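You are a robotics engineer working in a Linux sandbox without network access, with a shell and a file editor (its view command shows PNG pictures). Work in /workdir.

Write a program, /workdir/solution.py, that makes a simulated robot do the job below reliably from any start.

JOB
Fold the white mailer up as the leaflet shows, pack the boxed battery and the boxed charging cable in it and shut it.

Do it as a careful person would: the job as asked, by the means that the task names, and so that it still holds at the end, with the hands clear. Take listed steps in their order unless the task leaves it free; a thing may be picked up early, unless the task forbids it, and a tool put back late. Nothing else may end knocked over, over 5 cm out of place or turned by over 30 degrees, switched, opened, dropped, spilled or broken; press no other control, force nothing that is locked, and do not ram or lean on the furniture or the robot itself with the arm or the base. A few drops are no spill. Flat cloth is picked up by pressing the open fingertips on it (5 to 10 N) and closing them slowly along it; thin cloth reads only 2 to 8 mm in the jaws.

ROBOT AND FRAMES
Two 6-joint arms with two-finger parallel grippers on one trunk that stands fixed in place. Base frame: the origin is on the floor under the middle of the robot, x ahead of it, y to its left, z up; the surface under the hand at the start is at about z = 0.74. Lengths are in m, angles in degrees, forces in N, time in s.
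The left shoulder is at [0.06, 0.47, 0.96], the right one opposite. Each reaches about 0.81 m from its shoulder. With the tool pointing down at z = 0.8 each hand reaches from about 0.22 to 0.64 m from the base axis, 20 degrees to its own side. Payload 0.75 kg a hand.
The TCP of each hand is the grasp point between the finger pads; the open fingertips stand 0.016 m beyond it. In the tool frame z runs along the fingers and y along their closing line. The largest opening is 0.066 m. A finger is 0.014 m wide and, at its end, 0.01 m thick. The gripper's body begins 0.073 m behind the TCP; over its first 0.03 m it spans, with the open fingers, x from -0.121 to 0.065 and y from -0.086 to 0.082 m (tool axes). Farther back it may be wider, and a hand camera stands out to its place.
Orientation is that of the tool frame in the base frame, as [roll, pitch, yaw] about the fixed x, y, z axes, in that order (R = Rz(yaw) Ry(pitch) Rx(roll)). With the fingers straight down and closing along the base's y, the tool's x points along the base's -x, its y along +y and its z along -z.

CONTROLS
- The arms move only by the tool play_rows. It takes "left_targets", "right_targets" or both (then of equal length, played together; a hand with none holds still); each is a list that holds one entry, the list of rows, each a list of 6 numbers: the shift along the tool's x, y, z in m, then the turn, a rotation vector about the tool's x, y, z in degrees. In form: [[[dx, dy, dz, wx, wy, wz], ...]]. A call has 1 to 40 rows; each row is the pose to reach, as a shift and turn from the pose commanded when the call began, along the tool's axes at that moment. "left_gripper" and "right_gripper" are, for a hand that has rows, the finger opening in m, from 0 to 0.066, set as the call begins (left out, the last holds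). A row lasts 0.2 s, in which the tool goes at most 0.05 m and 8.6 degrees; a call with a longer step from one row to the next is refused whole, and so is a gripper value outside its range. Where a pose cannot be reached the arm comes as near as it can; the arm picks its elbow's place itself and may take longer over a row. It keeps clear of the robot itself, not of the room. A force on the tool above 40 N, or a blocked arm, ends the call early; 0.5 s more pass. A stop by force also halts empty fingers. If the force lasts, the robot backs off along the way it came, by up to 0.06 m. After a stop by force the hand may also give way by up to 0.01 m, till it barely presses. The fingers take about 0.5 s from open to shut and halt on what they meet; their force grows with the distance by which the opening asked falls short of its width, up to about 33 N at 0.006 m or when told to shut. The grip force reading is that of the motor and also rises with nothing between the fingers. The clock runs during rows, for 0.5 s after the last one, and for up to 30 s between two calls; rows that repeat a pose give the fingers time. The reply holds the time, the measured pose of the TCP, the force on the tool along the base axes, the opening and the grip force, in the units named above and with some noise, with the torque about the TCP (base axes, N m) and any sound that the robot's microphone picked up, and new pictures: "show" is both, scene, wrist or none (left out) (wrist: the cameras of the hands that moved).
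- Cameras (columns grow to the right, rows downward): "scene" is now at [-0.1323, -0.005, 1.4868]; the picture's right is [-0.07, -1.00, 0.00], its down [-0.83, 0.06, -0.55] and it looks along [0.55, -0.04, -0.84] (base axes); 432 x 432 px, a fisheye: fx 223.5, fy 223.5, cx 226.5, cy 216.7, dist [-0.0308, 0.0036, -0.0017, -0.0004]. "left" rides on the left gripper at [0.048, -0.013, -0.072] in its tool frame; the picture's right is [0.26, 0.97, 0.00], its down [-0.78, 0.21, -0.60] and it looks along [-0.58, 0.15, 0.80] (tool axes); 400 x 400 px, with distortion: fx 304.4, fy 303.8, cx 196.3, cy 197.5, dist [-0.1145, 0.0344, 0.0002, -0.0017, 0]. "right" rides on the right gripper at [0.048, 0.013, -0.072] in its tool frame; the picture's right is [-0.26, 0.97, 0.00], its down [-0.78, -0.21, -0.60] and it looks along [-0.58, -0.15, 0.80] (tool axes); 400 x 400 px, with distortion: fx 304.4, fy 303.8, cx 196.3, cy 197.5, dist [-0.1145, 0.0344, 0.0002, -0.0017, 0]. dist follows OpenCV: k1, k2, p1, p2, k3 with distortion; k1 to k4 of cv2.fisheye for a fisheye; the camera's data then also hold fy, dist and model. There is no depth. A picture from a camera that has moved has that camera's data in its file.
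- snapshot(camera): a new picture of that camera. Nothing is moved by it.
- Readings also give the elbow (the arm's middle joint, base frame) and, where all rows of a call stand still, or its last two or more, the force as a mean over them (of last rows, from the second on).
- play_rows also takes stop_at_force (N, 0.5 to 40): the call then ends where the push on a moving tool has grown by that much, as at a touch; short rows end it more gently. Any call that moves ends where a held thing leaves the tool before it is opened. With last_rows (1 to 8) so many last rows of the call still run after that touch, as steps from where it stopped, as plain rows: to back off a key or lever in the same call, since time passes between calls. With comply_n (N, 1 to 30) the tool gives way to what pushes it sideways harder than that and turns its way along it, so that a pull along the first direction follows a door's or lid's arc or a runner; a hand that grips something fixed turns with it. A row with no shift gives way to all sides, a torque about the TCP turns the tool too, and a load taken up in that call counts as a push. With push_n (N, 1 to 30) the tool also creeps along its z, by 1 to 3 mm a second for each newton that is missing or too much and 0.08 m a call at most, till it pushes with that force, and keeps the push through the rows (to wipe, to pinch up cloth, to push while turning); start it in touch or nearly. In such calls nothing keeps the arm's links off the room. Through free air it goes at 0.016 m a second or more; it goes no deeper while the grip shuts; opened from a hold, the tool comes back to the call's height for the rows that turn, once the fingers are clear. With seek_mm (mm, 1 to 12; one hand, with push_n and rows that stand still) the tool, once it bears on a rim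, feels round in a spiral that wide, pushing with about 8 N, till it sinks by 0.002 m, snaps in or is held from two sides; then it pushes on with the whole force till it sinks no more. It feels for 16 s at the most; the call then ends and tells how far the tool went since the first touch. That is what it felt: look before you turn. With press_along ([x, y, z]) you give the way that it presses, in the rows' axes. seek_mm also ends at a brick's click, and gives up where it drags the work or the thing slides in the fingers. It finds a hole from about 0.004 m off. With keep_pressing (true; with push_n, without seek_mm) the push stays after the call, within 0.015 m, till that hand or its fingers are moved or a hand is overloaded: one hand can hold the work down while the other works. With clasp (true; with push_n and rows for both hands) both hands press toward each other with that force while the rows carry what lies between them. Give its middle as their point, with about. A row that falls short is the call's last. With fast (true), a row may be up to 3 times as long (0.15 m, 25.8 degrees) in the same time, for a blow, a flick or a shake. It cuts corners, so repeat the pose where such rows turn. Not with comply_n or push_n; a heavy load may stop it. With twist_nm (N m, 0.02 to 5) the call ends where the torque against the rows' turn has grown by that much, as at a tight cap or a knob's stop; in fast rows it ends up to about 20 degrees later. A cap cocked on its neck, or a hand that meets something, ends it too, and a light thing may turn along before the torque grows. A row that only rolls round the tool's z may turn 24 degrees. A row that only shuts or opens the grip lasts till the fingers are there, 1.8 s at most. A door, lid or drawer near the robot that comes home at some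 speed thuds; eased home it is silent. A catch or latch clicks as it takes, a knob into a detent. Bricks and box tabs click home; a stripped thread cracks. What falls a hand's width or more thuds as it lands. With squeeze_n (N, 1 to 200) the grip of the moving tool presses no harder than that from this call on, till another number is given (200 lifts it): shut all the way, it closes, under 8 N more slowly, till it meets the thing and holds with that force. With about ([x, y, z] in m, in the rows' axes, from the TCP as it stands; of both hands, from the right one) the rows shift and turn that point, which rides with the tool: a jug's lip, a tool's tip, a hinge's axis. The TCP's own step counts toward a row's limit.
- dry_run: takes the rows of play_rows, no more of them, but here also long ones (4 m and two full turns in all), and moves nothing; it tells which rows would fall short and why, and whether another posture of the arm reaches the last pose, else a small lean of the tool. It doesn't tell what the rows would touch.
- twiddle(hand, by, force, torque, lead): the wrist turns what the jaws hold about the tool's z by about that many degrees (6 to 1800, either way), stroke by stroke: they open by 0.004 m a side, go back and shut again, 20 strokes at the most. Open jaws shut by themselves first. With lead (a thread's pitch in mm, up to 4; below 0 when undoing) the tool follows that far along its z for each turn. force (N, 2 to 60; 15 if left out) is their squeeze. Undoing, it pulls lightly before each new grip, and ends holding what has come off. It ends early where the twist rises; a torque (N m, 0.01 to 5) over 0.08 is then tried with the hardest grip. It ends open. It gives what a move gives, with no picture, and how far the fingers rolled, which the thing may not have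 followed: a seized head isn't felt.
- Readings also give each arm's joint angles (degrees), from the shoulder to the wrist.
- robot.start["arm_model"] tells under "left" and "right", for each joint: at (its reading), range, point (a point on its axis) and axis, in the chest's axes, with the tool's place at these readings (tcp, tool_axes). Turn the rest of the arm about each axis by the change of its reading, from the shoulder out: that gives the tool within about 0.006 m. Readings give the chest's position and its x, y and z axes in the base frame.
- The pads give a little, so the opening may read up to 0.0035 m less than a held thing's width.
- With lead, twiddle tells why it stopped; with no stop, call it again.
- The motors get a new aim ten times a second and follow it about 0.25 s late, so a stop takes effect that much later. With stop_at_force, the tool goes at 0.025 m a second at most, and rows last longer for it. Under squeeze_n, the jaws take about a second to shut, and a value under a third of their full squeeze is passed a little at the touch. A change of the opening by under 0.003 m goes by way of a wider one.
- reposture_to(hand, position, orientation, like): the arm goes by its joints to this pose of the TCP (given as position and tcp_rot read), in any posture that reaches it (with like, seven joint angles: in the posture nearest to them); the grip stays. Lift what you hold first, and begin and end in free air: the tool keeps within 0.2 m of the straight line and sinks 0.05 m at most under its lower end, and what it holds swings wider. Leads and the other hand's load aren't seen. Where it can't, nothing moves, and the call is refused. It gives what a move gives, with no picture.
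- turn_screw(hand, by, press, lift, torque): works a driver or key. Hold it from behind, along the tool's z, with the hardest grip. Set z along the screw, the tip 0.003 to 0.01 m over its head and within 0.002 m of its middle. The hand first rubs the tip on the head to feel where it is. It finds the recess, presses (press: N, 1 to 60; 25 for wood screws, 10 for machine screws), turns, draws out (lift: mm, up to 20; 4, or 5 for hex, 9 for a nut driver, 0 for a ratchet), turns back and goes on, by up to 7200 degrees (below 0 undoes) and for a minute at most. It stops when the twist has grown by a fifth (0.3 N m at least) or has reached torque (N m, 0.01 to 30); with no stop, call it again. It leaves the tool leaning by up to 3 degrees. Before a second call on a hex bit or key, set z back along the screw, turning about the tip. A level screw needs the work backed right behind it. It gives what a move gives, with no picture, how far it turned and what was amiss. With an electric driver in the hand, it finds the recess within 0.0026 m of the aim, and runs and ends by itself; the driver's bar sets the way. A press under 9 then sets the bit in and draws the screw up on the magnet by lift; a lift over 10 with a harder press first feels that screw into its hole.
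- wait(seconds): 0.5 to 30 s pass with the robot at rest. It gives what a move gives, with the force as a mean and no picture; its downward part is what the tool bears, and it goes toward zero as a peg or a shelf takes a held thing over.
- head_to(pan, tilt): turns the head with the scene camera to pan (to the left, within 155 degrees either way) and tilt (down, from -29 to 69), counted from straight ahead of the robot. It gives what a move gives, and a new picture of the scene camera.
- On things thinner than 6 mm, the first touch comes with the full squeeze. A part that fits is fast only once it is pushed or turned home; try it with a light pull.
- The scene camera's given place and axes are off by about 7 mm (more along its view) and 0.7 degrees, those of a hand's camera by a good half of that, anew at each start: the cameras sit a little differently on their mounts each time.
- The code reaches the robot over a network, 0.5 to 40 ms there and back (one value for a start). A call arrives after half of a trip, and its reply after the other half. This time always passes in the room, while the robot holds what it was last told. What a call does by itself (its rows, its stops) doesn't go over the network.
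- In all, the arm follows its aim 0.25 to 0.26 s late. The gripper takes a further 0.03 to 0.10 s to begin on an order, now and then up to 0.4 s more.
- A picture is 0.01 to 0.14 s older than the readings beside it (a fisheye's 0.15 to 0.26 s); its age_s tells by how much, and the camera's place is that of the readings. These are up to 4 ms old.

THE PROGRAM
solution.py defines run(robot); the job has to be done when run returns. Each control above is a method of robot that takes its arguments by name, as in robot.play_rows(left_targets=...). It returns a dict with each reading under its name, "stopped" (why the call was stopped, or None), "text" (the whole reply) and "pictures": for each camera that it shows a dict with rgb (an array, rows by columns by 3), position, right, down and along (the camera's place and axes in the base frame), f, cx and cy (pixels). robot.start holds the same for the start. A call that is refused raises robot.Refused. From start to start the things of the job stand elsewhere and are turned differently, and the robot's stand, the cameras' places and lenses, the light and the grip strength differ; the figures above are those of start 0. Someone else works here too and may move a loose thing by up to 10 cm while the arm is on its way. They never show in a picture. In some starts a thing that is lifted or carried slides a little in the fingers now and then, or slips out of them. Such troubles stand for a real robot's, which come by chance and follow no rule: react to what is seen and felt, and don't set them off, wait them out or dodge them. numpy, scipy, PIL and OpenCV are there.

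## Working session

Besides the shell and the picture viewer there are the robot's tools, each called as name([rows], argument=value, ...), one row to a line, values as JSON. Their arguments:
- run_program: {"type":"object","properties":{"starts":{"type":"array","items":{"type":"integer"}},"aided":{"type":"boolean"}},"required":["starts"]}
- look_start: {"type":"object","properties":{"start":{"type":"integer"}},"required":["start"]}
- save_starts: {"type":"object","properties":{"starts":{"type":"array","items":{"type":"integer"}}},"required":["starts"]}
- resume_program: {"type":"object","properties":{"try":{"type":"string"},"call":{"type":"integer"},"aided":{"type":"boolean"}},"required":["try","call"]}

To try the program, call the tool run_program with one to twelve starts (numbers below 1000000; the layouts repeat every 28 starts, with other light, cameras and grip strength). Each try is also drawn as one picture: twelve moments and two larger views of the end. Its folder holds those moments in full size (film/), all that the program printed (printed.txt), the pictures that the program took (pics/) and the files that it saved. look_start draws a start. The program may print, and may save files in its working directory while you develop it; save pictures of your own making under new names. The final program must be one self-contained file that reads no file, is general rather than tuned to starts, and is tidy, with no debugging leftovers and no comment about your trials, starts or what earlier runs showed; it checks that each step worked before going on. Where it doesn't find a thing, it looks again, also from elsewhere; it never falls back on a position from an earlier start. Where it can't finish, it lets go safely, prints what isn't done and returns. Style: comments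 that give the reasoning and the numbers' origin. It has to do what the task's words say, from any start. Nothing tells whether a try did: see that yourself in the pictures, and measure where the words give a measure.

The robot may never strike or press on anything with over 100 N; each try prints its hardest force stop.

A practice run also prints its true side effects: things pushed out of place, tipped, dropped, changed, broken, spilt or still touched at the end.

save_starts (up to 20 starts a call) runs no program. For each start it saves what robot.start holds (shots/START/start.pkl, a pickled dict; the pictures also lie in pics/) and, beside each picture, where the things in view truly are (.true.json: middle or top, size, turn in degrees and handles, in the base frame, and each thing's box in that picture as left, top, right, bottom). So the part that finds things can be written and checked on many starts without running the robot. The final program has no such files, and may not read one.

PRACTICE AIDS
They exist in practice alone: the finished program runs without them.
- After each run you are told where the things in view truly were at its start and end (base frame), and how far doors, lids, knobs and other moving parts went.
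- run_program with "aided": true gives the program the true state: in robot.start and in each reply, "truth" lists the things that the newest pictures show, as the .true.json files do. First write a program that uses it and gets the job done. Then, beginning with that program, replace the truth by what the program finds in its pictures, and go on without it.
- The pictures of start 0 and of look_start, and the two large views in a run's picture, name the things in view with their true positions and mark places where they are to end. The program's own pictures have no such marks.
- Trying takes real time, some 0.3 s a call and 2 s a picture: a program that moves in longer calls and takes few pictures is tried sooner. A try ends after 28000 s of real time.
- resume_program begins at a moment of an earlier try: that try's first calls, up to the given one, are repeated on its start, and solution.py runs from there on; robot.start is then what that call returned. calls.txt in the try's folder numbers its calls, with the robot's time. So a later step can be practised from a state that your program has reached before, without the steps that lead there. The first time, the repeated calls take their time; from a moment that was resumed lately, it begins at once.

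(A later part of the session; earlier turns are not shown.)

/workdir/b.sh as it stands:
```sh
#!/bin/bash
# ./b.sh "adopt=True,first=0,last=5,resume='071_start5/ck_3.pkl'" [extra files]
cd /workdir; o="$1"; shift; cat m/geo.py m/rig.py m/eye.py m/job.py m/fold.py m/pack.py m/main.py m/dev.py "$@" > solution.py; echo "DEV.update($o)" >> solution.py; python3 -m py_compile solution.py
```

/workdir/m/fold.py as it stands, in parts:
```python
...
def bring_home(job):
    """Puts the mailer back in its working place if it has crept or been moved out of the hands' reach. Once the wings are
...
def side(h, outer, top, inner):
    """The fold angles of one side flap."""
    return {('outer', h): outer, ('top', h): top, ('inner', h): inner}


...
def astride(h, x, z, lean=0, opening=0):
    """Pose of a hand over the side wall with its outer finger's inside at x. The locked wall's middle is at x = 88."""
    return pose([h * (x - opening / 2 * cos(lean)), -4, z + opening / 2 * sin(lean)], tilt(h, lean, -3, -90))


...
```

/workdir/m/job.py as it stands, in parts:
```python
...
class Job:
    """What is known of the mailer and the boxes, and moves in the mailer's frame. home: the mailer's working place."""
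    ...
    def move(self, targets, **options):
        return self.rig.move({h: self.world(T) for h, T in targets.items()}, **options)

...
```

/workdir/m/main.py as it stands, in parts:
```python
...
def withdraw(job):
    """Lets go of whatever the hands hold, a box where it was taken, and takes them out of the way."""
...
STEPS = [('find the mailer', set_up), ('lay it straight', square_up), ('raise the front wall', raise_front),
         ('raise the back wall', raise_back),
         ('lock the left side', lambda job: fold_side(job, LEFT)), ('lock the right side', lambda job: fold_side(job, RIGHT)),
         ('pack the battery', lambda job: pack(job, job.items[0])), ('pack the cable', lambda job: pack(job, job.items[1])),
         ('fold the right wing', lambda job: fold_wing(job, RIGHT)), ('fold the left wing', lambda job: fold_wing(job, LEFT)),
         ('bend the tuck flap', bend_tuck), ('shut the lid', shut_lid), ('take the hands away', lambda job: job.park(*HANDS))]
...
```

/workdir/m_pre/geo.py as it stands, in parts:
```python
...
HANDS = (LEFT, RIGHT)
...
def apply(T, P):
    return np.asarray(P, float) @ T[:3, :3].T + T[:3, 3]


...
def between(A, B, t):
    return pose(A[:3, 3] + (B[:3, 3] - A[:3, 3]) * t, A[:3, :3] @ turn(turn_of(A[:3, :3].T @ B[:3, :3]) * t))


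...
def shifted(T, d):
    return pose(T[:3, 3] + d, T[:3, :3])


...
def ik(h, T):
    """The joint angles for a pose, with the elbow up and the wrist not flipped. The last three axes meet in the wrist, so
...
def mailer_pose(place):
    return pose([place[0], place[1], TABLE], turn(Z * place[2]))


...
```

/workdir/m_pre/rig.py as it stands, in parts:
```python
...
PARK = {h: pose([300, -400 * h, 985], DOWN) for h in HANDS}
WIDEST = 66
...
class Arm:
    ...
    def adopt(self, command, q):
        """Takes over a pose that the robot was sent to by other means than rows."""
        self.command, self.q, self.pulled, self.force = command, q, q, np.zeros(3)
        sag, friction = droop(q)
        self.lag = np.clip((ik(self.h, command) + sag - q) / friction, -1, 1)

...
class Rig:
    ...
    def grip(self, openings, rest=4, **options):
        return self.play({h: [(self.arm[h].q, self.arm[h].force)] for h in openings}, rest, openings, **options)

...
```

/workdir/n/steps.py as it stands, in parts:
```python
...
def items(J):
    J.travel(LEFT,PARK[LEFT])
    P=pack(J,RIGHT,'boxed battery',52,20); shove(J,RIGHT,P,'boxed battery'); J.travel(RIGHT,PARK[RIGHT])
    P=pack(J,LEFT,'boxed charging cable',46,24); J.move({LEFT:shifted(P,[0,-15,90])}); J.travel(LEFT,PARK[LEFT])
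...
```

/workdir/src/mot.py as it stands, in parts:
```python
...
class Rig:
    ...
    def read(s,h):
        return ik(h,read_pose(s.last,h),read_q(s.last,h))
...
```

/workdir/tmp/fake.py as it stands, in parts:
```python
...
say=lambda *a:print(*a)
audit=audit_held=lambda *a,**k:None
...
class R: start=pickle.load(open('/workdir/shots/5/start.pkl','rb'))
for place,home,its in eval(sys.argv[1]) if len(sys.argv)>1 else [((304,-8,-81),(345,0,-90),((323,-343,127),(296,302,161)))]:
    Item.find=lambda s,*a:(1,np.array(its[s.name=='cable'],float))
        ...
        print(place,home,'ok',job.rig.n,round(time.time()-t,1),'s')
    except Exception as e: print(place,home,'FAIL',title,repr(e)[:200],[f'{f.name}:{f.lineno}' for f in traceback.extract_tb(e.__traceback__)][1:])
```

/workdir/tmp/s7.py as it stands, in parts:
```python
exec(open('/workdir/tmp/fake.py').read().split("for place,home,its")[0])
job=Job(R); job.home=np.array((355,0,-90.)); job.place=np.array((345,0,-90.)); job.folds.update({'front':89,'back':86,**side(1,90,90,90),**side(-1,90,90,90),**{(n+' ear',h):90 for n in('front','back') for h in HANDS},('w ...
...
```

```bash
cd /workdir; diff <(sed -n '/^def shut_lid/,$p' m_078/fold.py) /dev/null | cut -c3- | head -70
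```

```text
35d0
def shut_lid(job):
    h, wide = RIGHT, 43

    def hand(lean):
        R = turn(X * -lean) @ tilt(h, 20, 0, 180)
        return R, R[:, 1] * np.sign(-R[1, 1]), 7 * R[:, 0] * np.sign(R[2, 0])

    def on_tuck(lid, tuck, lean):
        (R, forward, up), edge = hand(lean), 10 * (lid + tuck + lean < 90)
        p = on_panel({'back': 86, 'lid': lid + 4, 'tuck': tuck}, 'tuck', -25, 215.5 + 30 + edge)[0]
        return pose(p - forward * (wide / 2 + edge) + up, R)

    def on_lid(lid, lean):
        R, forward, up = hand(lean)
        return pose(on_panel({'back': 86, 'lid': lid + 4}, 'lid', -25, 215.5 - 40)[0] + forward * wide / 2 + up, R)
    knots = np.array([(0, -3, 32, -10), (20, -3, 52, -8), (55, 5, 85, 0), (83, 30, 95, 0), (107, 47, 110, 0), (131, 66, 112, -18)])
    states = [{'lid': lid, 'tuck': tuck} for lid in range(1, 96, 6) for tuck in (55, 70, 85)]
    for _ in range(4):
        job.look(h, states)
        if job.folds['lid'] + job.folds['back'] > 173:
            return job.let_go(LEFT, np.array([-18, 16, 12]))
        back_up(job)
        job.look(h)
        start = job.folds['lid'] - 3 if job.folds['lid'] > 12 else -3
        path = [on_tuck(max(lid, start), tuck, lean) for _, lid, tuck, lean in keyed(knots, 6)]
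        job.approach(h, path[0], wide, Z * 8)
        job.move({h: path}, step=5.5)
        audit(job, 'lid 66', h)
        job.move({h: [on_lid(*knot) for knot in keyed([(66, -18), (76, -2), (90, -2)], 3)]}, step=4)
        job.rig.press(h, -5 * Z)
        job.rig.wait(8)
        audit(job, 'pressed', h)
        job.let_go(h, Z * 60)
        job.folds.update({'lid': 94, 'tuck': 86})
    raise Failed('the lid did not stay shut')
```

```bash
cd /workdir; cat > tmp/inj.py <<'EOF'

# ---- development only: provokes faults to exercise the recovery branches
import os
PLANS=[('lid14','drop:battery:0'),('lid14','drop:cable:0.6'),('noseat','drop:cable:1','lid10'),('noseat','drop:battery:1'),
       ('move:3:45,55,0','miss:battery:25'),('move:6:40,-65,12','miss:cable:60'),('move:10:40,45,-8','drop:battery:0.6'),
       ('move:5:30,-70,0','drop:cable:0.8','lid14'),('move:8:-30,60,10','miss:cable:14'),('move:11:45,-50,0','drop:battery:0.8')]
F={}
_run,_lower,_seat,_take,_move,_carry=run,lower_lid,seat,take,Job.move,carry_out
def due(prefix):
    for f in list(F['plan']):
        if f.startswith(prefix): F['plan'].remove(f); say('INJECT',f); return f
def run(robot):
    for k in range(99):
        try: os.mkdir(f'/workdir/tmp/locks/{k}'); break
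        except FileExistsError: pass
    F['plan']=list(PLANS[k%len(PLANS)]); say('PLAN',k,F['plan']); _run(robot)
def lower_lid(job,wide):
    f=due('lid')
    if f: job.place=np.r_[apply(mailer_pose(job.place),[0,-int(f[3:]),0])[:2],job.place[2]]
    _lower(job,wide)
def seat(job,h):
    if due('noseat'):
        job.move({h:[astride(h,88,20),astride(h,88,110)]},push={h:0*Z}); job.folds.update(side(h,90,90,90))
    else: _seat(job,h)
def take(job,item,T,opening):
    f=due('miss:'+item.name)
    return _take(job,item,shifted(T,T[:3,1]*[1,1,0]*int(f.split(':')[2])) if f else T,opening)
def moved(self,targets,**o):
    if o.get('step')==20:
        (h,(A,B)),=targets.items(); item=[i for i in self.items if i.hand==h and i.place is None and i.taken is not None and not i.packed][0]
        f=due('drop:'+item.name)
        if f:
            _move(self,{h:[A,between(A,B,float(f.split(':')[2]))]},**o); self.rig.grip({h:WIDEST}); self.rig.grip({h:0}); audit(self,'packed',h)
            return _move(self,{h:B},**o)
    return _move(self,targets,**o)
Job.move=moved
def carry_out(job,title,step):
    f=due('move:%d:'%[t for t,_ in STEPS].index(title))
    if f:
        home,place=job.home,job.place; job.home=place+eval(f.split(':')[2])
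        try: bring_home(job)
        except Failed as e: say('could not inject',e); withdraw(job)
        job.home,job.place=home,place; audit(job,'shoved')
    return _carry(job,title,step)
EOF
rm -rf tmp/locks; mkdir -p tmp/locks; chmod 777 tmp/locks; ./b.sh "" tmp/inj.py; cat o.sh
export OMP_NUM_THREADS=1
cat > tmp/s8.py <<'EOF'
exec(open('/workdir/tmp/fake.py').read().split("for place,home,its")[0])
for k,d in ((3,(45,55,0)),(6,(40,-65,12)),(10,(40,45,-8)),(5,(30,-70,0)),(8,(-30,60,10)),(11,(45,-50,0))):
    job=Job(R); job.home=np.array((355,0,-90.)); job.place=np.array((348,0,-90.)); job.folds.update({'front':86})
    if k>3: job.folds.update({'back':86,**side(-1,90,90,90),**{(n+' ear',-1):90 for n in('front','back')}})
    if k>5: job.folds.update({**side(1,90,90,90),**{(n+' ear',1):90 for n in('front','back')}})
    if k>9: job.folds.update({('wing',1):94,('wing',-1):94})
    for h in HANDS: job.rig.arm[h].q=ik(h,PARK[h]); job.rig.arm[h].adopt(PARK[h],ik(h,PARK[h]))
    home=job.home
    try:
        job.home=job.place+d; bring_home(job); print(k,'out',job.place); job.home=home; bring_home(job); print(k,'back',job.place)
    except Exception as e: print(k,'FAIL',repr(e)[:200],[f'{f.name}:{f.lineno}' for f in traceback.extract_tb(e.__traceback__)][1:])
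EOF
python3 tmp/s8.py
```

```text
#!/bin/bash
# ./o.sh RUN [regex to drop] [width]
cd /workdir; for d in runs/$1*; do echo "# $d"; grep -vE "^(sight|calibrated|bias|resumed|width)${2:+|$2}" $d/out.txt | sed -E 's/ +/ /g; s/\[ /[/g; s/\. /  /g; s/ +/ /g; s/\.\]/]/g' | cut -c1-${3:-170}; done
3 out [393.  55. -90.]
3 back [355.   0. -90.]
6 out [388. -65. -78.]
6 back [355.   0. -90.]
10 out [388.  45. -98.]
10 back [355.   0. -90.]
5 out [378. -70. -90.]
5 back [355.   0. -90.]
8 out [318.  60. -80.]
8 back [355.   0. -90.]
11 out [393. -50. -90.]
11 back [355.   0. -90.]
```

run_program(starts=[85,86,87,88,90,92,94,96,99,101], aided=true)

```text
start 85: the program ran to its end; ended at 1123 s after 548 calls; force stops 0; side effects: none; picture: runs/079_start85/film.png
truly, at the start (base frame, m): white mailer middle [0.297, -0.115, 0.741], turned -110.0 degrees; boxed battery middle [0.449, -0.423, 0.748], turned -97.0 degrees; white mailer inside top [0.301, -0.116, 0.742], turned -110.0 degrees; boxed charging cable middle [0.31, 0.158, 0.749], turned 93.0 degrees; white mailer left front ear middle [0.26, 0.018, 0.741], turned to -0.0 degrees (shut 90.0, open 0.0); white mailer left wall top middle [0.35, 0.027, 0.741], turned to 0.0 degrees (shut 90.0, open 0.0); white mailer left outer wall middle [0.339, -0.002, 0.741], turned to -0.0 degrees (shut 90.0, open 0.0); white mailer right lid wing middle [0.416, -0.27, 0.741], turned to 0.0 degrees (shut 90.0, open 0.0); white mailer left inner wall middle [0.361, 0.056, 0.741], turned to 0.0 degrees (shut 90.0, open 0.0); white mailer right back ear middle [0.334, -0.248, 0.741], turned to 0.0 degrees (shut 90.0, open 0.0); white mailer left back ear middle [0.412, -0.038, 0.741], turned to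 0.0 degrees (shut 90.0, open 0.0); white mailer front wall middle [0.22, -0.086, 0.741], turned to 0.0 degrees (shut 90.0, open 0.0); pressure plate middle [0.465, -0.583, 0.757], turned -90.0 degrees; white mailer right inner wall middle [0.234, -0.286, 0.741], turned to 0.0 degrees (shut 90.0, open 0.0); white mailer lid middle [0.451, -0.172, 0.741], turned to -0.0 degrees (shut 90.0, open 0.0); white mailer tuck flap middle [0.524, -0.199, 0.741], turned to -0.0 degrees (shut 90.0, open 0.0)
truly, at the end (base frame, m): white mailer middle [0.344, -0.004, 0.741], turned -88.0 degrees; folded blue t-shirt middle [0.405, 0.496, 0.769], turned -89.0 degrees; folded blue t-shirt middle [0.411, 0.488, 0.749], turned -91.0 degrees; replacement screen middle [0.305, -0.583, 0.754], turned -90.0 degrees; pressure plate middle [0.465, -0.583, 0.757], turned -90.0 degrees; purple phone middle [0.305, -0.675, 0.757], turned -90.0 degrees; white mailer left wall top middle [0.342, 0.084, 0.799], turned to 88.3 degrees (shut 90.0, open 0.0); phone board middle [0.385, -0.675, 0.746], turned -90.0 degrees; white mailer left outer wall middle [0.342, 0.087, 0.77], turned to 89.5 degrees (shut 90.0, open 0.0); white mailer left lid wing middle [0.346, 0.076, 0.777], turned to 95.6 degrees (shut 90.0, open 0.0); white mailer left back ear middle [0.374, 0.085, 0.77], turned to 89.4 degrees (shut 90.0, open 0.0); foam pad middle [0.465, -0.675, 0.755], turned -90.0 degrees; bed pad middle [0.305, -0.767, 0.755], turned -90.0 degrees; white mailer lid middle [0.349, -0.004, 0.799], turned to 93.6 degrees (shut 90.0, open 0.0)
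truly, parts that move: white mailer left front ear turns from 90 (shut) to 0 (open) degrees: -0 at the start, -27.7 to 149.8 on the way, 89.5 at the end; white mailer left wall top turns from 90 (shut) to 0 (open) degrees: 0 at the start, -0.1 to 102 on the way, 88.3 at the end; white mailer left outer wall turns from 90 (shut) to 0 (open) degrees: -0 at the start, -0 to 90.5 on the way, 89.5 at the end; white mailer right lid wing turns from 90 (shut) to 0 (open) degrees: 0 at the start, 0 to 162.8 on the way, 95.4 at the end; white mailer left inner wall turns from 90 (shut) to 0 (open) degrees: 0 at the start, 0 to 104.7 on the way, 91 at the end; white mailer right back ear turns from 90 (shut) to 0 (open) degrees: 0 at the start, -21.6 to 150.6 on the way, 89.4 at the end; white mailer left back ear turns from 90 (shut) to 0 (open) degrees: 0 at the start, -70.9 to 145.4 on the way, 89.4 at the end; white mailer front wall turns from 90 (shut) to 0 (open) degrees: 0 at the start, 0 to 149.6 on the way, 89.7 at the end

start 86: the program ran to its end; ended at 842 s after 398 calls; force stops 0; side effects: none; picture: runs/079_start86/film.png
truly, at the start (base frame, m): white mailer middle [0.365, 0.01, 0.741], turned -100.0 degrees; boxed battery middle [0.45, -0.31, 0.748], turned -30.0 degrees; white mailer inside top [0.369, 0.009, 0.742], turned -100.0 degrees; boxed charging cable middle [0.344, 0.289, 0.749], turned 66.0 degrees; white mailer right inner wall middle [0.335, -0.17, 0.741], turned to 0.0 degrees (shut 90.0, open 0.0); white mailer right wall top middle [0.34, -0.139, 0.741], turned to 0.0 degrees (shut 90.0, open 0.0); white mailer right outer wall middle [0.345, -0.108, 0.741], turned to -0.0 degrees (shut 90.0, open 0.0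); white mailer right back ear middle [0.427, -0.114, 0.741], turned to 0.0 degrees (shut 90.0, open 0.0); white mailer right front ear middle [0.267, -0.087, 0.741], turned to -0.0 degrees (shut 90.0, open 0.0); white mailer right lid wing middle [0.511, -0.12, 0.741], turned to 0.0 degrees (shut 90.0, open 0.0); white mailer left front ear middle [0.304, 0.134, 0.741], turned to -0.0 degrees (shut 90.0, open 0.0); white mailer left outer wall middle [0.385, 0.128, 0.741], turned to -0.0 degrees (shut 90.0, open 0.0); white mailer left wall top middle [0.391, 0.159, 0.741], turned to 0.0 degrees (shut 90.0, open 0.0); white mailer back wall middle [0.447, -0.004, 0.741], turned to -0.0 degrees (shut 90.0, open 0.0); white mailer left inner wall middle [0.396, 0.189, 0.741], turned to 0.0 degrees (shut 90.0, open 0.0); white mailer front wall middle [0.284, 0.024, 0.741], turned to 0.0 degrees (shut 90.0, open 0.0)
truly, at the end (base frame, m): white mailer middle [0.355, 0.003, 0.741], turned -93.0 degrees; boxed battery middle [0.34, -0.085, 0.808], turned 87.0 degrees; white mailer inside top [0.359, 0.003, 0.742], turned -93.0 degrees; boxed charging cable middle [0.34, 0.331, 0.749], turned 90.0 degrees; replacement screen middle [0.355, -0.483, 0.754], turned -90.0 degrees; purple phone middle [0.355, -0.575, 0.757], turned -90.0 degrees; phone board middle [0.435, -0.575, 0.746], turned -90.0 degrees; pressure plate middle [0.515, -0.483, 0.757], turned -90.0 degrees; folded blue t-shirt middle [0.455, 0.596, 0.769], turned -89.0 degrees; folded blue t-shirt middle [0.461, 0.588, 0.749], turned -91.0 degrees; white mailer right lid wing middle [0.408, -0.104, 0.853], turned to 0.1 degrees (shut 90.0, open 0.0); white mailer left lid wing middle [0.418, 0.104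, 0.853], turned to 1.1 degrees (shut 90.0, open 0.0); bed pad middle [0.355, -0.667, 0.755], turned -90.0 degrees; foam pad middle [0.515, -0.575, 0.755], turned -90.0 degrees; white mailer left wall top middle [0.359, 0.091, 0.799], turned to 89.6 degrees (shut 90.0, open 0.0); white mailer left outer wall middle [0.359, 0.094, 0.77], turned to 89.5 degrees (shut 90.0, open 0.0)
truly, parts that move: white mailer right inner wall turns from 90 (shut) to 0 (open) degrees: 0 at the start, 0 to 107.3 on the way, 91.4 at the end; white mailer right wall top turns from 90 (shut) to 0 (open) degrees: 0 at the start, -1 to 103.4 on the way, 88.9 at the end; white mailer right outer wall turns from 90 (shut) to 0 (open) degrees: -0 at the start, -4.4 to 90.5 on the way, 89.6 at the end; white mailer right back ear turns from 90 (shut) to 0 (open) degrees: 0 at the start, -22.9 to 150.3 on the way, 89.5 at the end; white mailer right front ear turns from 90 (shut) to 0 (open) degrees: -0 at the start, -22 to 148.4 on the way, 89.6 at the end; white mailer right lid wing turns from 90 (shut) to 0 (open) degrees: 0 at the start, 0 to 0.1 on the way, 0.1 at the end; white mailer left front ear turns from 90 (shut) to 0 (open) degrees: -0 at the start, -22 to 150.9 on the way, 89.5 at the end; white mailer left outer wall turns from 90 (shut) to 0 (open) degrees: -0 at the start, -0 to 90.5 on the way, 89.5 at the end
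Trying to pack the battery: the right hand cannot reach a pose.
Trying to pack the battery: the right hand cannot reach a pose.
Trying to pack the battery: the right hand cannot reach a pose.

start 87: the program ran to its end; ended at 215 s after 134 calls; force stops 0; side effects: none; picture: runs/079_start87/film.png
truly, at the start (base frame, m): white mailer middle [0.351, -0.007, 0.741], turned -56.0 degrees; boxed battery middle [0.363, -0.34, 0.748], turned 131.0 degrees; white mailer inside top [0.354, -0.004, 0.742], turned -56.0 degrees; boxed charging cable middle [0.379, 0.253, 0.749], turned 56.0 degrees; white mailer right front ear middle [0.346, -0.144, 0.741], turned to -0.0 degrees (shut 90.0, open 0.0); white mailer left back ear middle [0.356, 0.131, 0.741], turned to 0.0 degrees (shut 90.0, open 0.0); white mailer left outer wall middle [0.284, 0.093, 0.741], turned to -0.0 degrees (shut 90.0, open 0.0); white mailer left wall top middle [0.267, 0.119, 0.741], turned to 0.0 degrees (shut 90.0, open 0.0); white mailer right wall top middle [0.435, -0.132, 0.741], turned to 0.0 degrees (shut 90.0, open 0.0); white mailer right inner wall middle [0.452, -0.158, 0.741], turned to 0.0 degrees (shut 90.0, open 0.0); white mailer left inner wall middle [0.25, 0.145, 0.741], turned to 0.0 degrees (shut 90.0, open 0.0); white mailer right outer wall middle [0.417, -0.106, 0.741], turned to -0.0 degrees (shut 90.0, open 0.0); white mailer left lid wing middle [0.431, 0.172, 0.741], turned to 0.0 degrees (shut 90.0, open 0.0); white mailer back wall middle [0.42, 0.039, 0.741], turned to -0.0 degrees (shut 90.0, open 0.0); white mailer left front ear middle [0.222, 0.042, 0.741], turned to -0.0 degrees (shut 90.0, open 0.0); white mailer front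 wall middle [0.283, -0.052, 0.741], turned to 0.0 degrees (shut 90.0, open 0.0)
truly, at the end (base frame, m): white mailer middle [0.351, -0.007, 0.741], turned -56.0 degrees; boxed battery middle [0.363, -0.34, 0.748], turned 131.0 degrees; white mailer inside top [0.354, -0.004, 0.742], turned -56.0 degrees; boxed charging cable middle [0.376, 0.243, 0.763], turned -124.0 degrees; replacement screen middle [0.305, -0.533, 0.754], turned -90.0 degrees; folded blue t-shirt middle [0.405, 0.546, 0.769], turned -89.0 degrees; folded blue t-shirt middle [0.411, 0.538, 0.749], turned -91.0 degrees; pressure plate middle [0.465, -0.533, 0.757], turned -90.0 degrees; purple phone middle [0.305, -0.625, 0.757], turned -90.0 degrees; phone board middle [0.385, -0.625, 0.746], turned -90.0 degrees; white mailer left inner wall middle [0.25, 0.145, 0.741], turned to 0.0 degrees (shut 90.0, open 0.0); white mailer right front ear middle [0.346, -0.144, 0.741], turned to -0.0 degrees (shut 90.0, open 0.0); white mailer left lid wing middle [0.431, 0.172, 0.741], turned to 0.0 degrees (shut 90.0, open 0.0); foam pad middle [0.465, -0.625, 0.755], turned -90.0 degrees; white mailer left back ear middle [0.356, 0.131, 0.741], turned to 0.0 degrees (shut 90.0, open 0.0); white mailer right inner wall middle [0.452, -0.158, 0.741], turned to 0.0 degrees (shut 90.0, open 0.0)
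truly, parts that move: white mailer right front ear turns from 90 (shut) to 0 (open) degrees: -0 at the start, -0 to -0 on the way, -0 at the end; white mailer left back ear turns from 90 (shut) to 0 (open) degrees: 0 at the start, 0 to 0 on the way, 0 at the end; white mailer left outer wall turns from 90 (shut) to 0 (open) degrees: -0 at the start, -0 to -0 on the way, -0 at the end; white mailer left wall top turns from 90 (shut) to 0 (open) degrees: 0 at the start, 0 to 0 on the way, 0 at the end; white mailer right wall top turns from 90 (shut) to 0 (open) degrees: 0 at the start, 0 to 0 on the way, 0 at the end; white mailer right inner wall turns from 90 (shut) to 0 (open) degrees: 0 at the start, 0 to 0 on the way, 0 at the end; white mailer left inner wall turns from 90 (shut) to 0 (open) degrees: 0 at the start, 0 to 0 on the way, 0 at the end; white mailer right outer wall turns from 90 (shut) to 0 (open) degrees: -0 at the start, -0 to -0 on the way, -0 at the end
Trying to lay it straight: the cable is not to be seen.
Trying to lay it straight: the cable is not to be seen.
Trying to lay it straight: the cable is not to be seen.

start 88: the program ran to its end; ended at 1155 s after 544 calls; force stops 0; side effects: none; picture: runs/079_start88/film.png
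truly, at the start (base frame, m): white mailer middle [0.288, 0.027, 0.741], turned -111.0 degrees; boxed battery middle [0.321, -0.375, 0.748], turned -117.0 degrees; white mailer inside top [0.292, 0.026, 0.742], turned -111.0 degrees; boxed charging cable middle [0.51, 0.336, 0.749], turned -18.0 degrees; white mailer right lid wing middle [0.404, -0.13, 0.741], turned to 0.0 degrees (shut 90.0, open 0.0); white mailer right back ear middle [0.322, -0.107, 0.741], turned to 0.0 degrees (shut 90.0, open 0.0); white mailer lid middle [0.44, -0.033, 0.741], turned to -0.0 degrees (shut 90.0, open 0.0); white mailer right outer wall middle [0.244, -0.085, 0.741], turned to -0.0 degrees (shut 90.0, open 0.0); white mailer right inner wall middle [0.221, -0.142, 0.741], turned to 0.0 degrees (shut 90.0, open 0.0); white mailer back wall middle [0.365, -0.003, 0.741], turned to -0.0 degrees (shut 90.0, open 0.0); white mailer tuck flap middle [0.513, -0.062, 0.741], turned to -0.0 degrees (shut 90.0, open 0.0); white mailer left outer wall middle [0.332, 0.139, 0.741], turned to -0.0 degrees (shut 90.0, open 0.0); white mailer left wall top middle [0.343, 0.168, 0.741], turned to 0.0 degrees (shut 90.0, open 0.0); white mailer left inner wall middle [0.355, 0.196, 0.741], turned to 0.0 degrees (shut 90.0, open 0.0); white mailer left front ear middle [0.254, 0.161, 0.741], turned to -0.0 degrees (shut 90.0, open 0.0); white mailer left back ear middle [0.404, 0.101, 0.741], turned to 0.0 degrees (shut 90.0, open 0.0)
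truly, at the end (base frame, m): white mailer middle [0.352, -0.016, 0.741], turned -88.0 degrees; boxed battery middle [0.356, -0.059, 0.75], turned 92.0 degrees; white mailer inside top [0.356, -0.016, 0.742], turned -88.0 degrees; boxed charging cable middle [0.342, 0.046, 0.751], turned 92.0 degrees; replacement screen middle [0.305, -0.483, 0.754], turned -90.0 degrees; purple phone middle [0.305, -0.575, 0.757], turned -90.0 degrees; pressure plate middle [0.465, -0.483, 0.757], turned -90.0 degrees; phone board middle [0.385, -0.575, 0.746], turned -90.0 degrees; folded blue t-shirt middle [0.405, 0.596, 0.769], turned -89.0 degrees; folded blue t-shirt middle [0.411, 0.588, 0.749], turned -91.0 degrees; white mailer right lid wing middle [0.418, -0.118, 0.852], turned to 0.1 degrees (shut 90.0, open 0.0); foam pad middle [0.465, -0.575, 0.755], turned -90.0 degrees; bed pad middle [0.305, -0.667, 0.755], turned -90.0 degrees; white mailer left lid wing middle [0.409, 0.09, 0.852], turned to 1.1 degrees (shut 90.0, open 0.0); white mailer right inner wall middle [0.356, -0.102, 0.77], turned to 88.6 degrees (shut 90.0, open 0.0); end stop middle [0.43, -0.669, 0.76], turned -90.0 degrees
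truly, parts that move: white mailer right lid wing turns from 90 (shut) to 0 (open) degrees: 0 at the start, 0 to 0.2 on the way, 0.1 at the end; white mailer right back ear turns from 90 (shut) to 0 (open) degrees: 0 at the start, -20.7 to 148.6 on the way, 89.4 at the end; white mailer lid turns from 90 (shut) to 0 (open) degrees: -0 at the start, -0 to 3.2 on the way, 0.2 at the end; white mailer right outer wall turns from 90 (shut) to 0 (open) degrees: -0 at the start, -2.8 to 90.6 on the way, 89.5 at the end; white mailer right inner wall turns from 90 (shut) to 0 (open) degrees: 0 at the start, 0 to 108.6 on the way, 88.6 at the end; white mailer back wall turns from 90 (shut) to 0 (open) degrees: -0 at the start, -0.1 to 101.6 on the way, 85.9 at the end; white mailer tuck flap turns from 90 (shut) to 0 (open) degrees: -0 at the start, -0 to -0 on the way, -0 at the end; white mailer left outer wall turns from 90 (shut) to 0 (open) degrees: -0 at the start, -0 to 90.5 on the way, 89.6 at the end
Trying to lock the right side: the mailer has been moved.
Trying to pack the cable: the left hand cannot reach a pose.
Trying to pack the cable: the left hand cannot reach a pose.
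Trying to pack the cable: the left hand cannot reach a pose.

start 90: the program ran to its end; ended at 1254 s after 648 calls; force stops 0; side effects: none; picture: runs/079_start90/film.png
truly, at the start (base frame, m): white mailer middle [0.333, -0.018, 0.741], turned -74.0 degrees; boxed battery middle [0.557, -0.361, 0.748], turned 66.0 degrees; white mailer inside top [0.337, -0.017, 0.742], turned -74.0 degrees; boxed charging cable middle [0.316, 0.289, 0.749], turned 64.0 degrees; white mailer right inner wall middle [0.383, -0.193, 0.741], turned to 0.0 degrees (shut 90.0, open 0.0); white mailer right wall top middle [0.375, -0.163, 0.741], turned to 0.0 degrees (shut 90.0, open 0.0); white mailer right outer wall middle [0.366, -0.133, 0.741], turned to -0.0 degrees (shut 90.0, open 0.0); white mailer right front ear middle [0.286, -0.147, 0.741], turned to -0.0 degrees (shut 90.0, open 0.0); white mailer right back ear middle [0.442, -0.103, 0.741], turned to 0.0 degrees (shut 90.0, open 0.0); white mailer left outer wall middle [0.301, 0.098, 0.741], turned to -0.0 degrees (shut 90.0, open 0.0); white mailer left wall top middle [0.292, 0.128, 0.741], turned to 0.0 degrees (shut 90.0, open 0.0); white mailer left front ear middle [0.225, 0.068, 0.741], turned to -0.0 degrees (shut 90.0, open 0.0); white mailer left inner wall middle [0.284, 0.157, 0.741], turned to 0.0 degrees (shut 90.0, open 0.0); white mailer left back ear middle [0.381, 0.112, 0.741], turned to 0.0 degrees (shut 90.0, open 0.0); white mailer front wall middle [0.254, -0.04, 0.741], turned to 0.0 degrees (shut 90.0, open 0.0); white mailer right lid wing middle [0.521, -0.073, 0.741], turned to 0.0 degrees (shut 90.0, open 0.0)
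truly, at the end (base frame, m): white mailer middle [0.502, -0.044, 0.741], turned -80.0 degrees; boxed battery middle [0.508, -0.093, 0.75], turned 101.0 degrees; white mailer inside top [0.506, -0.044, 0.742], turned -80.0 degrees; boxed charging cable middle [0.486, -0.017, 0.751], turned -79.0 degrees; replacement screen middle [0.355, -0.533, 0.754], turned -90.0 degrees; folded blue t-shirt middle [0.455, 0.546, 0.769], turned -89.0 degrees; folded blue t-shirt middle [0.461, 0.538, 0.749], turned -91.0 degrees; purple phone middle [0.355, -0.625, 0.757], turned -90.0 degrees; pressure plate middle [0.515, -0.533, 0.757], turned -90.0 degrees; phone board middle [0.435, -0.625, 0.746], turned -90.0 degrees; foam pad middle [0.515, -0.625, 0.755], turned -90.0 degrees; white mailer tuck flap middle [0.478, -0.049, 0.89], turned to 54.5 degrees (shut 90.0, open 0.0); bed pad middle [0.355, -0.717, 0.755], turned -90.0 degrees; white mailer right inner wall middle [0.517, -0.129, 0.771], turned to 90.2 degrees (shut 90.0, open 0.0); end stop middle [0.48, -0.719, 0.76], turned -90.0 degrees; white mailer front wall middle [0.449, -0.054, 0.77], turned to 88.7 degrees (shut 90.0, open 0.0)
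truly, parts that move: white mailer right inner wall turns from 90 (shut) to 0 (open) degrees: 0 at the start, 0 to 109.4 on the way, 90.2 at the end; white mailer right wall top turns from 90 (shut) to 0 (open) degrees: 0 at the start, -0.8 to 103 on the way, 89.1 at the end; white mailer right outer wall turns from 90 (shut) to 0 (open) degrees: -0 at the start, -4.8 to 90.5 on the way, 89.5 at the end; white mailer right front ear turns from 90 (shut) to 0 (open) degrees: -0 at the start, -26.3 to 147.1 on the way, 89.5 at the end; white mailer right back ear turns from 90 (shut) to 0 (open) degrees: 0 at the start, -19.4 to 148.6 on the way, 89.4 at the end; white mailer left outer wall turns from 90 (shut) to 0 (open) degrees: -0 at the start, -0 to 90.6 on the way, 89.5 at the end; white mailer left wall top turns from 90 (shut) to 0 (open) degrees: 0 at the start, -0.2 to 103 on the way, 90.3 at the end; white mailer left front ear turns from 90 (shut) to 0 (open) degrees: -0 at the start, -26.3 to 149.4 on the way, 89.5 at the end
Trying to shut the lid: the mailer has been moved.
Trying to shut the lid: the mailer has been moved.
Trying to shut the lid: the mailer is not to be seen.

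start 92: the program ran to its end; ended at 1114 s after 558 calls; force stops 0; side effects: none; picture: runs/079_start92/film.png
truly, at the start (base frame, m): white mailer middle [0.337, -0.063, 0.741], turned -89.0 degrees; boxed battery middle [0.456, -0.395, 0.748], turned -55.0 degrees; white mailer inside top [0.341, -0.063, 0.742], turned -89.0 degrees; boxed charging cable middle [0.355, 0.252, 0.749], turned -154.0 degrees; white mailer left wall top middle [0.335, 0.088, 0.741], turned to 0.0 degrees (shut 90.0, open 0.0); white mailer left outer wall middle [0.336, 0.057, 0.741], turned to -0.0 degrees (shut 90.0, open 0.0); white mailer left inner wall middle [0.335, 0.119, 0.741], turned to 0.0 degrees (shut 90.0, open 0.0); white mailer left back ear middle [0.417, 0.05, 0.741], turned to 0.0 degrees (shut 90.0, open 0.0); white mailer left front ear middle [0.255, 0.048, 0.741], turned to -0.0 degrees (shut 90.0, open 0.0); white mailer left lid wing middle [0.501, 0.043, 0.741], turned to 0.0 degrees (shut 90.0, open 0.0); white mailer back wall middle [0.42, -0.062, 0.741], turned to -0.0 degrees (shut 90.0, open 0.0); white mailer front wall middle [0.255, -0.064, 0.741], turned to 0.0 degrees (shut 90.0, open 0.0); white mailer right inner wall middle [0.34, -0.245, 0.741], turned to 0.0 degrees (shut 90.0, open 0.0); white mailer right wall top middle [0.34, -0.214, 0.741], turned to 0.0 degrees (shut 90.0, open 0.0); white mailer right back ear middle [0.42, -0.174, 0.741], turned to 0.0 degrees (shut 90.0, open 0.0); white mailer right outer wall middle [0.339, -0.183, 0.741], turned to -0.0 degrees (shut 90.0, open 0.0)
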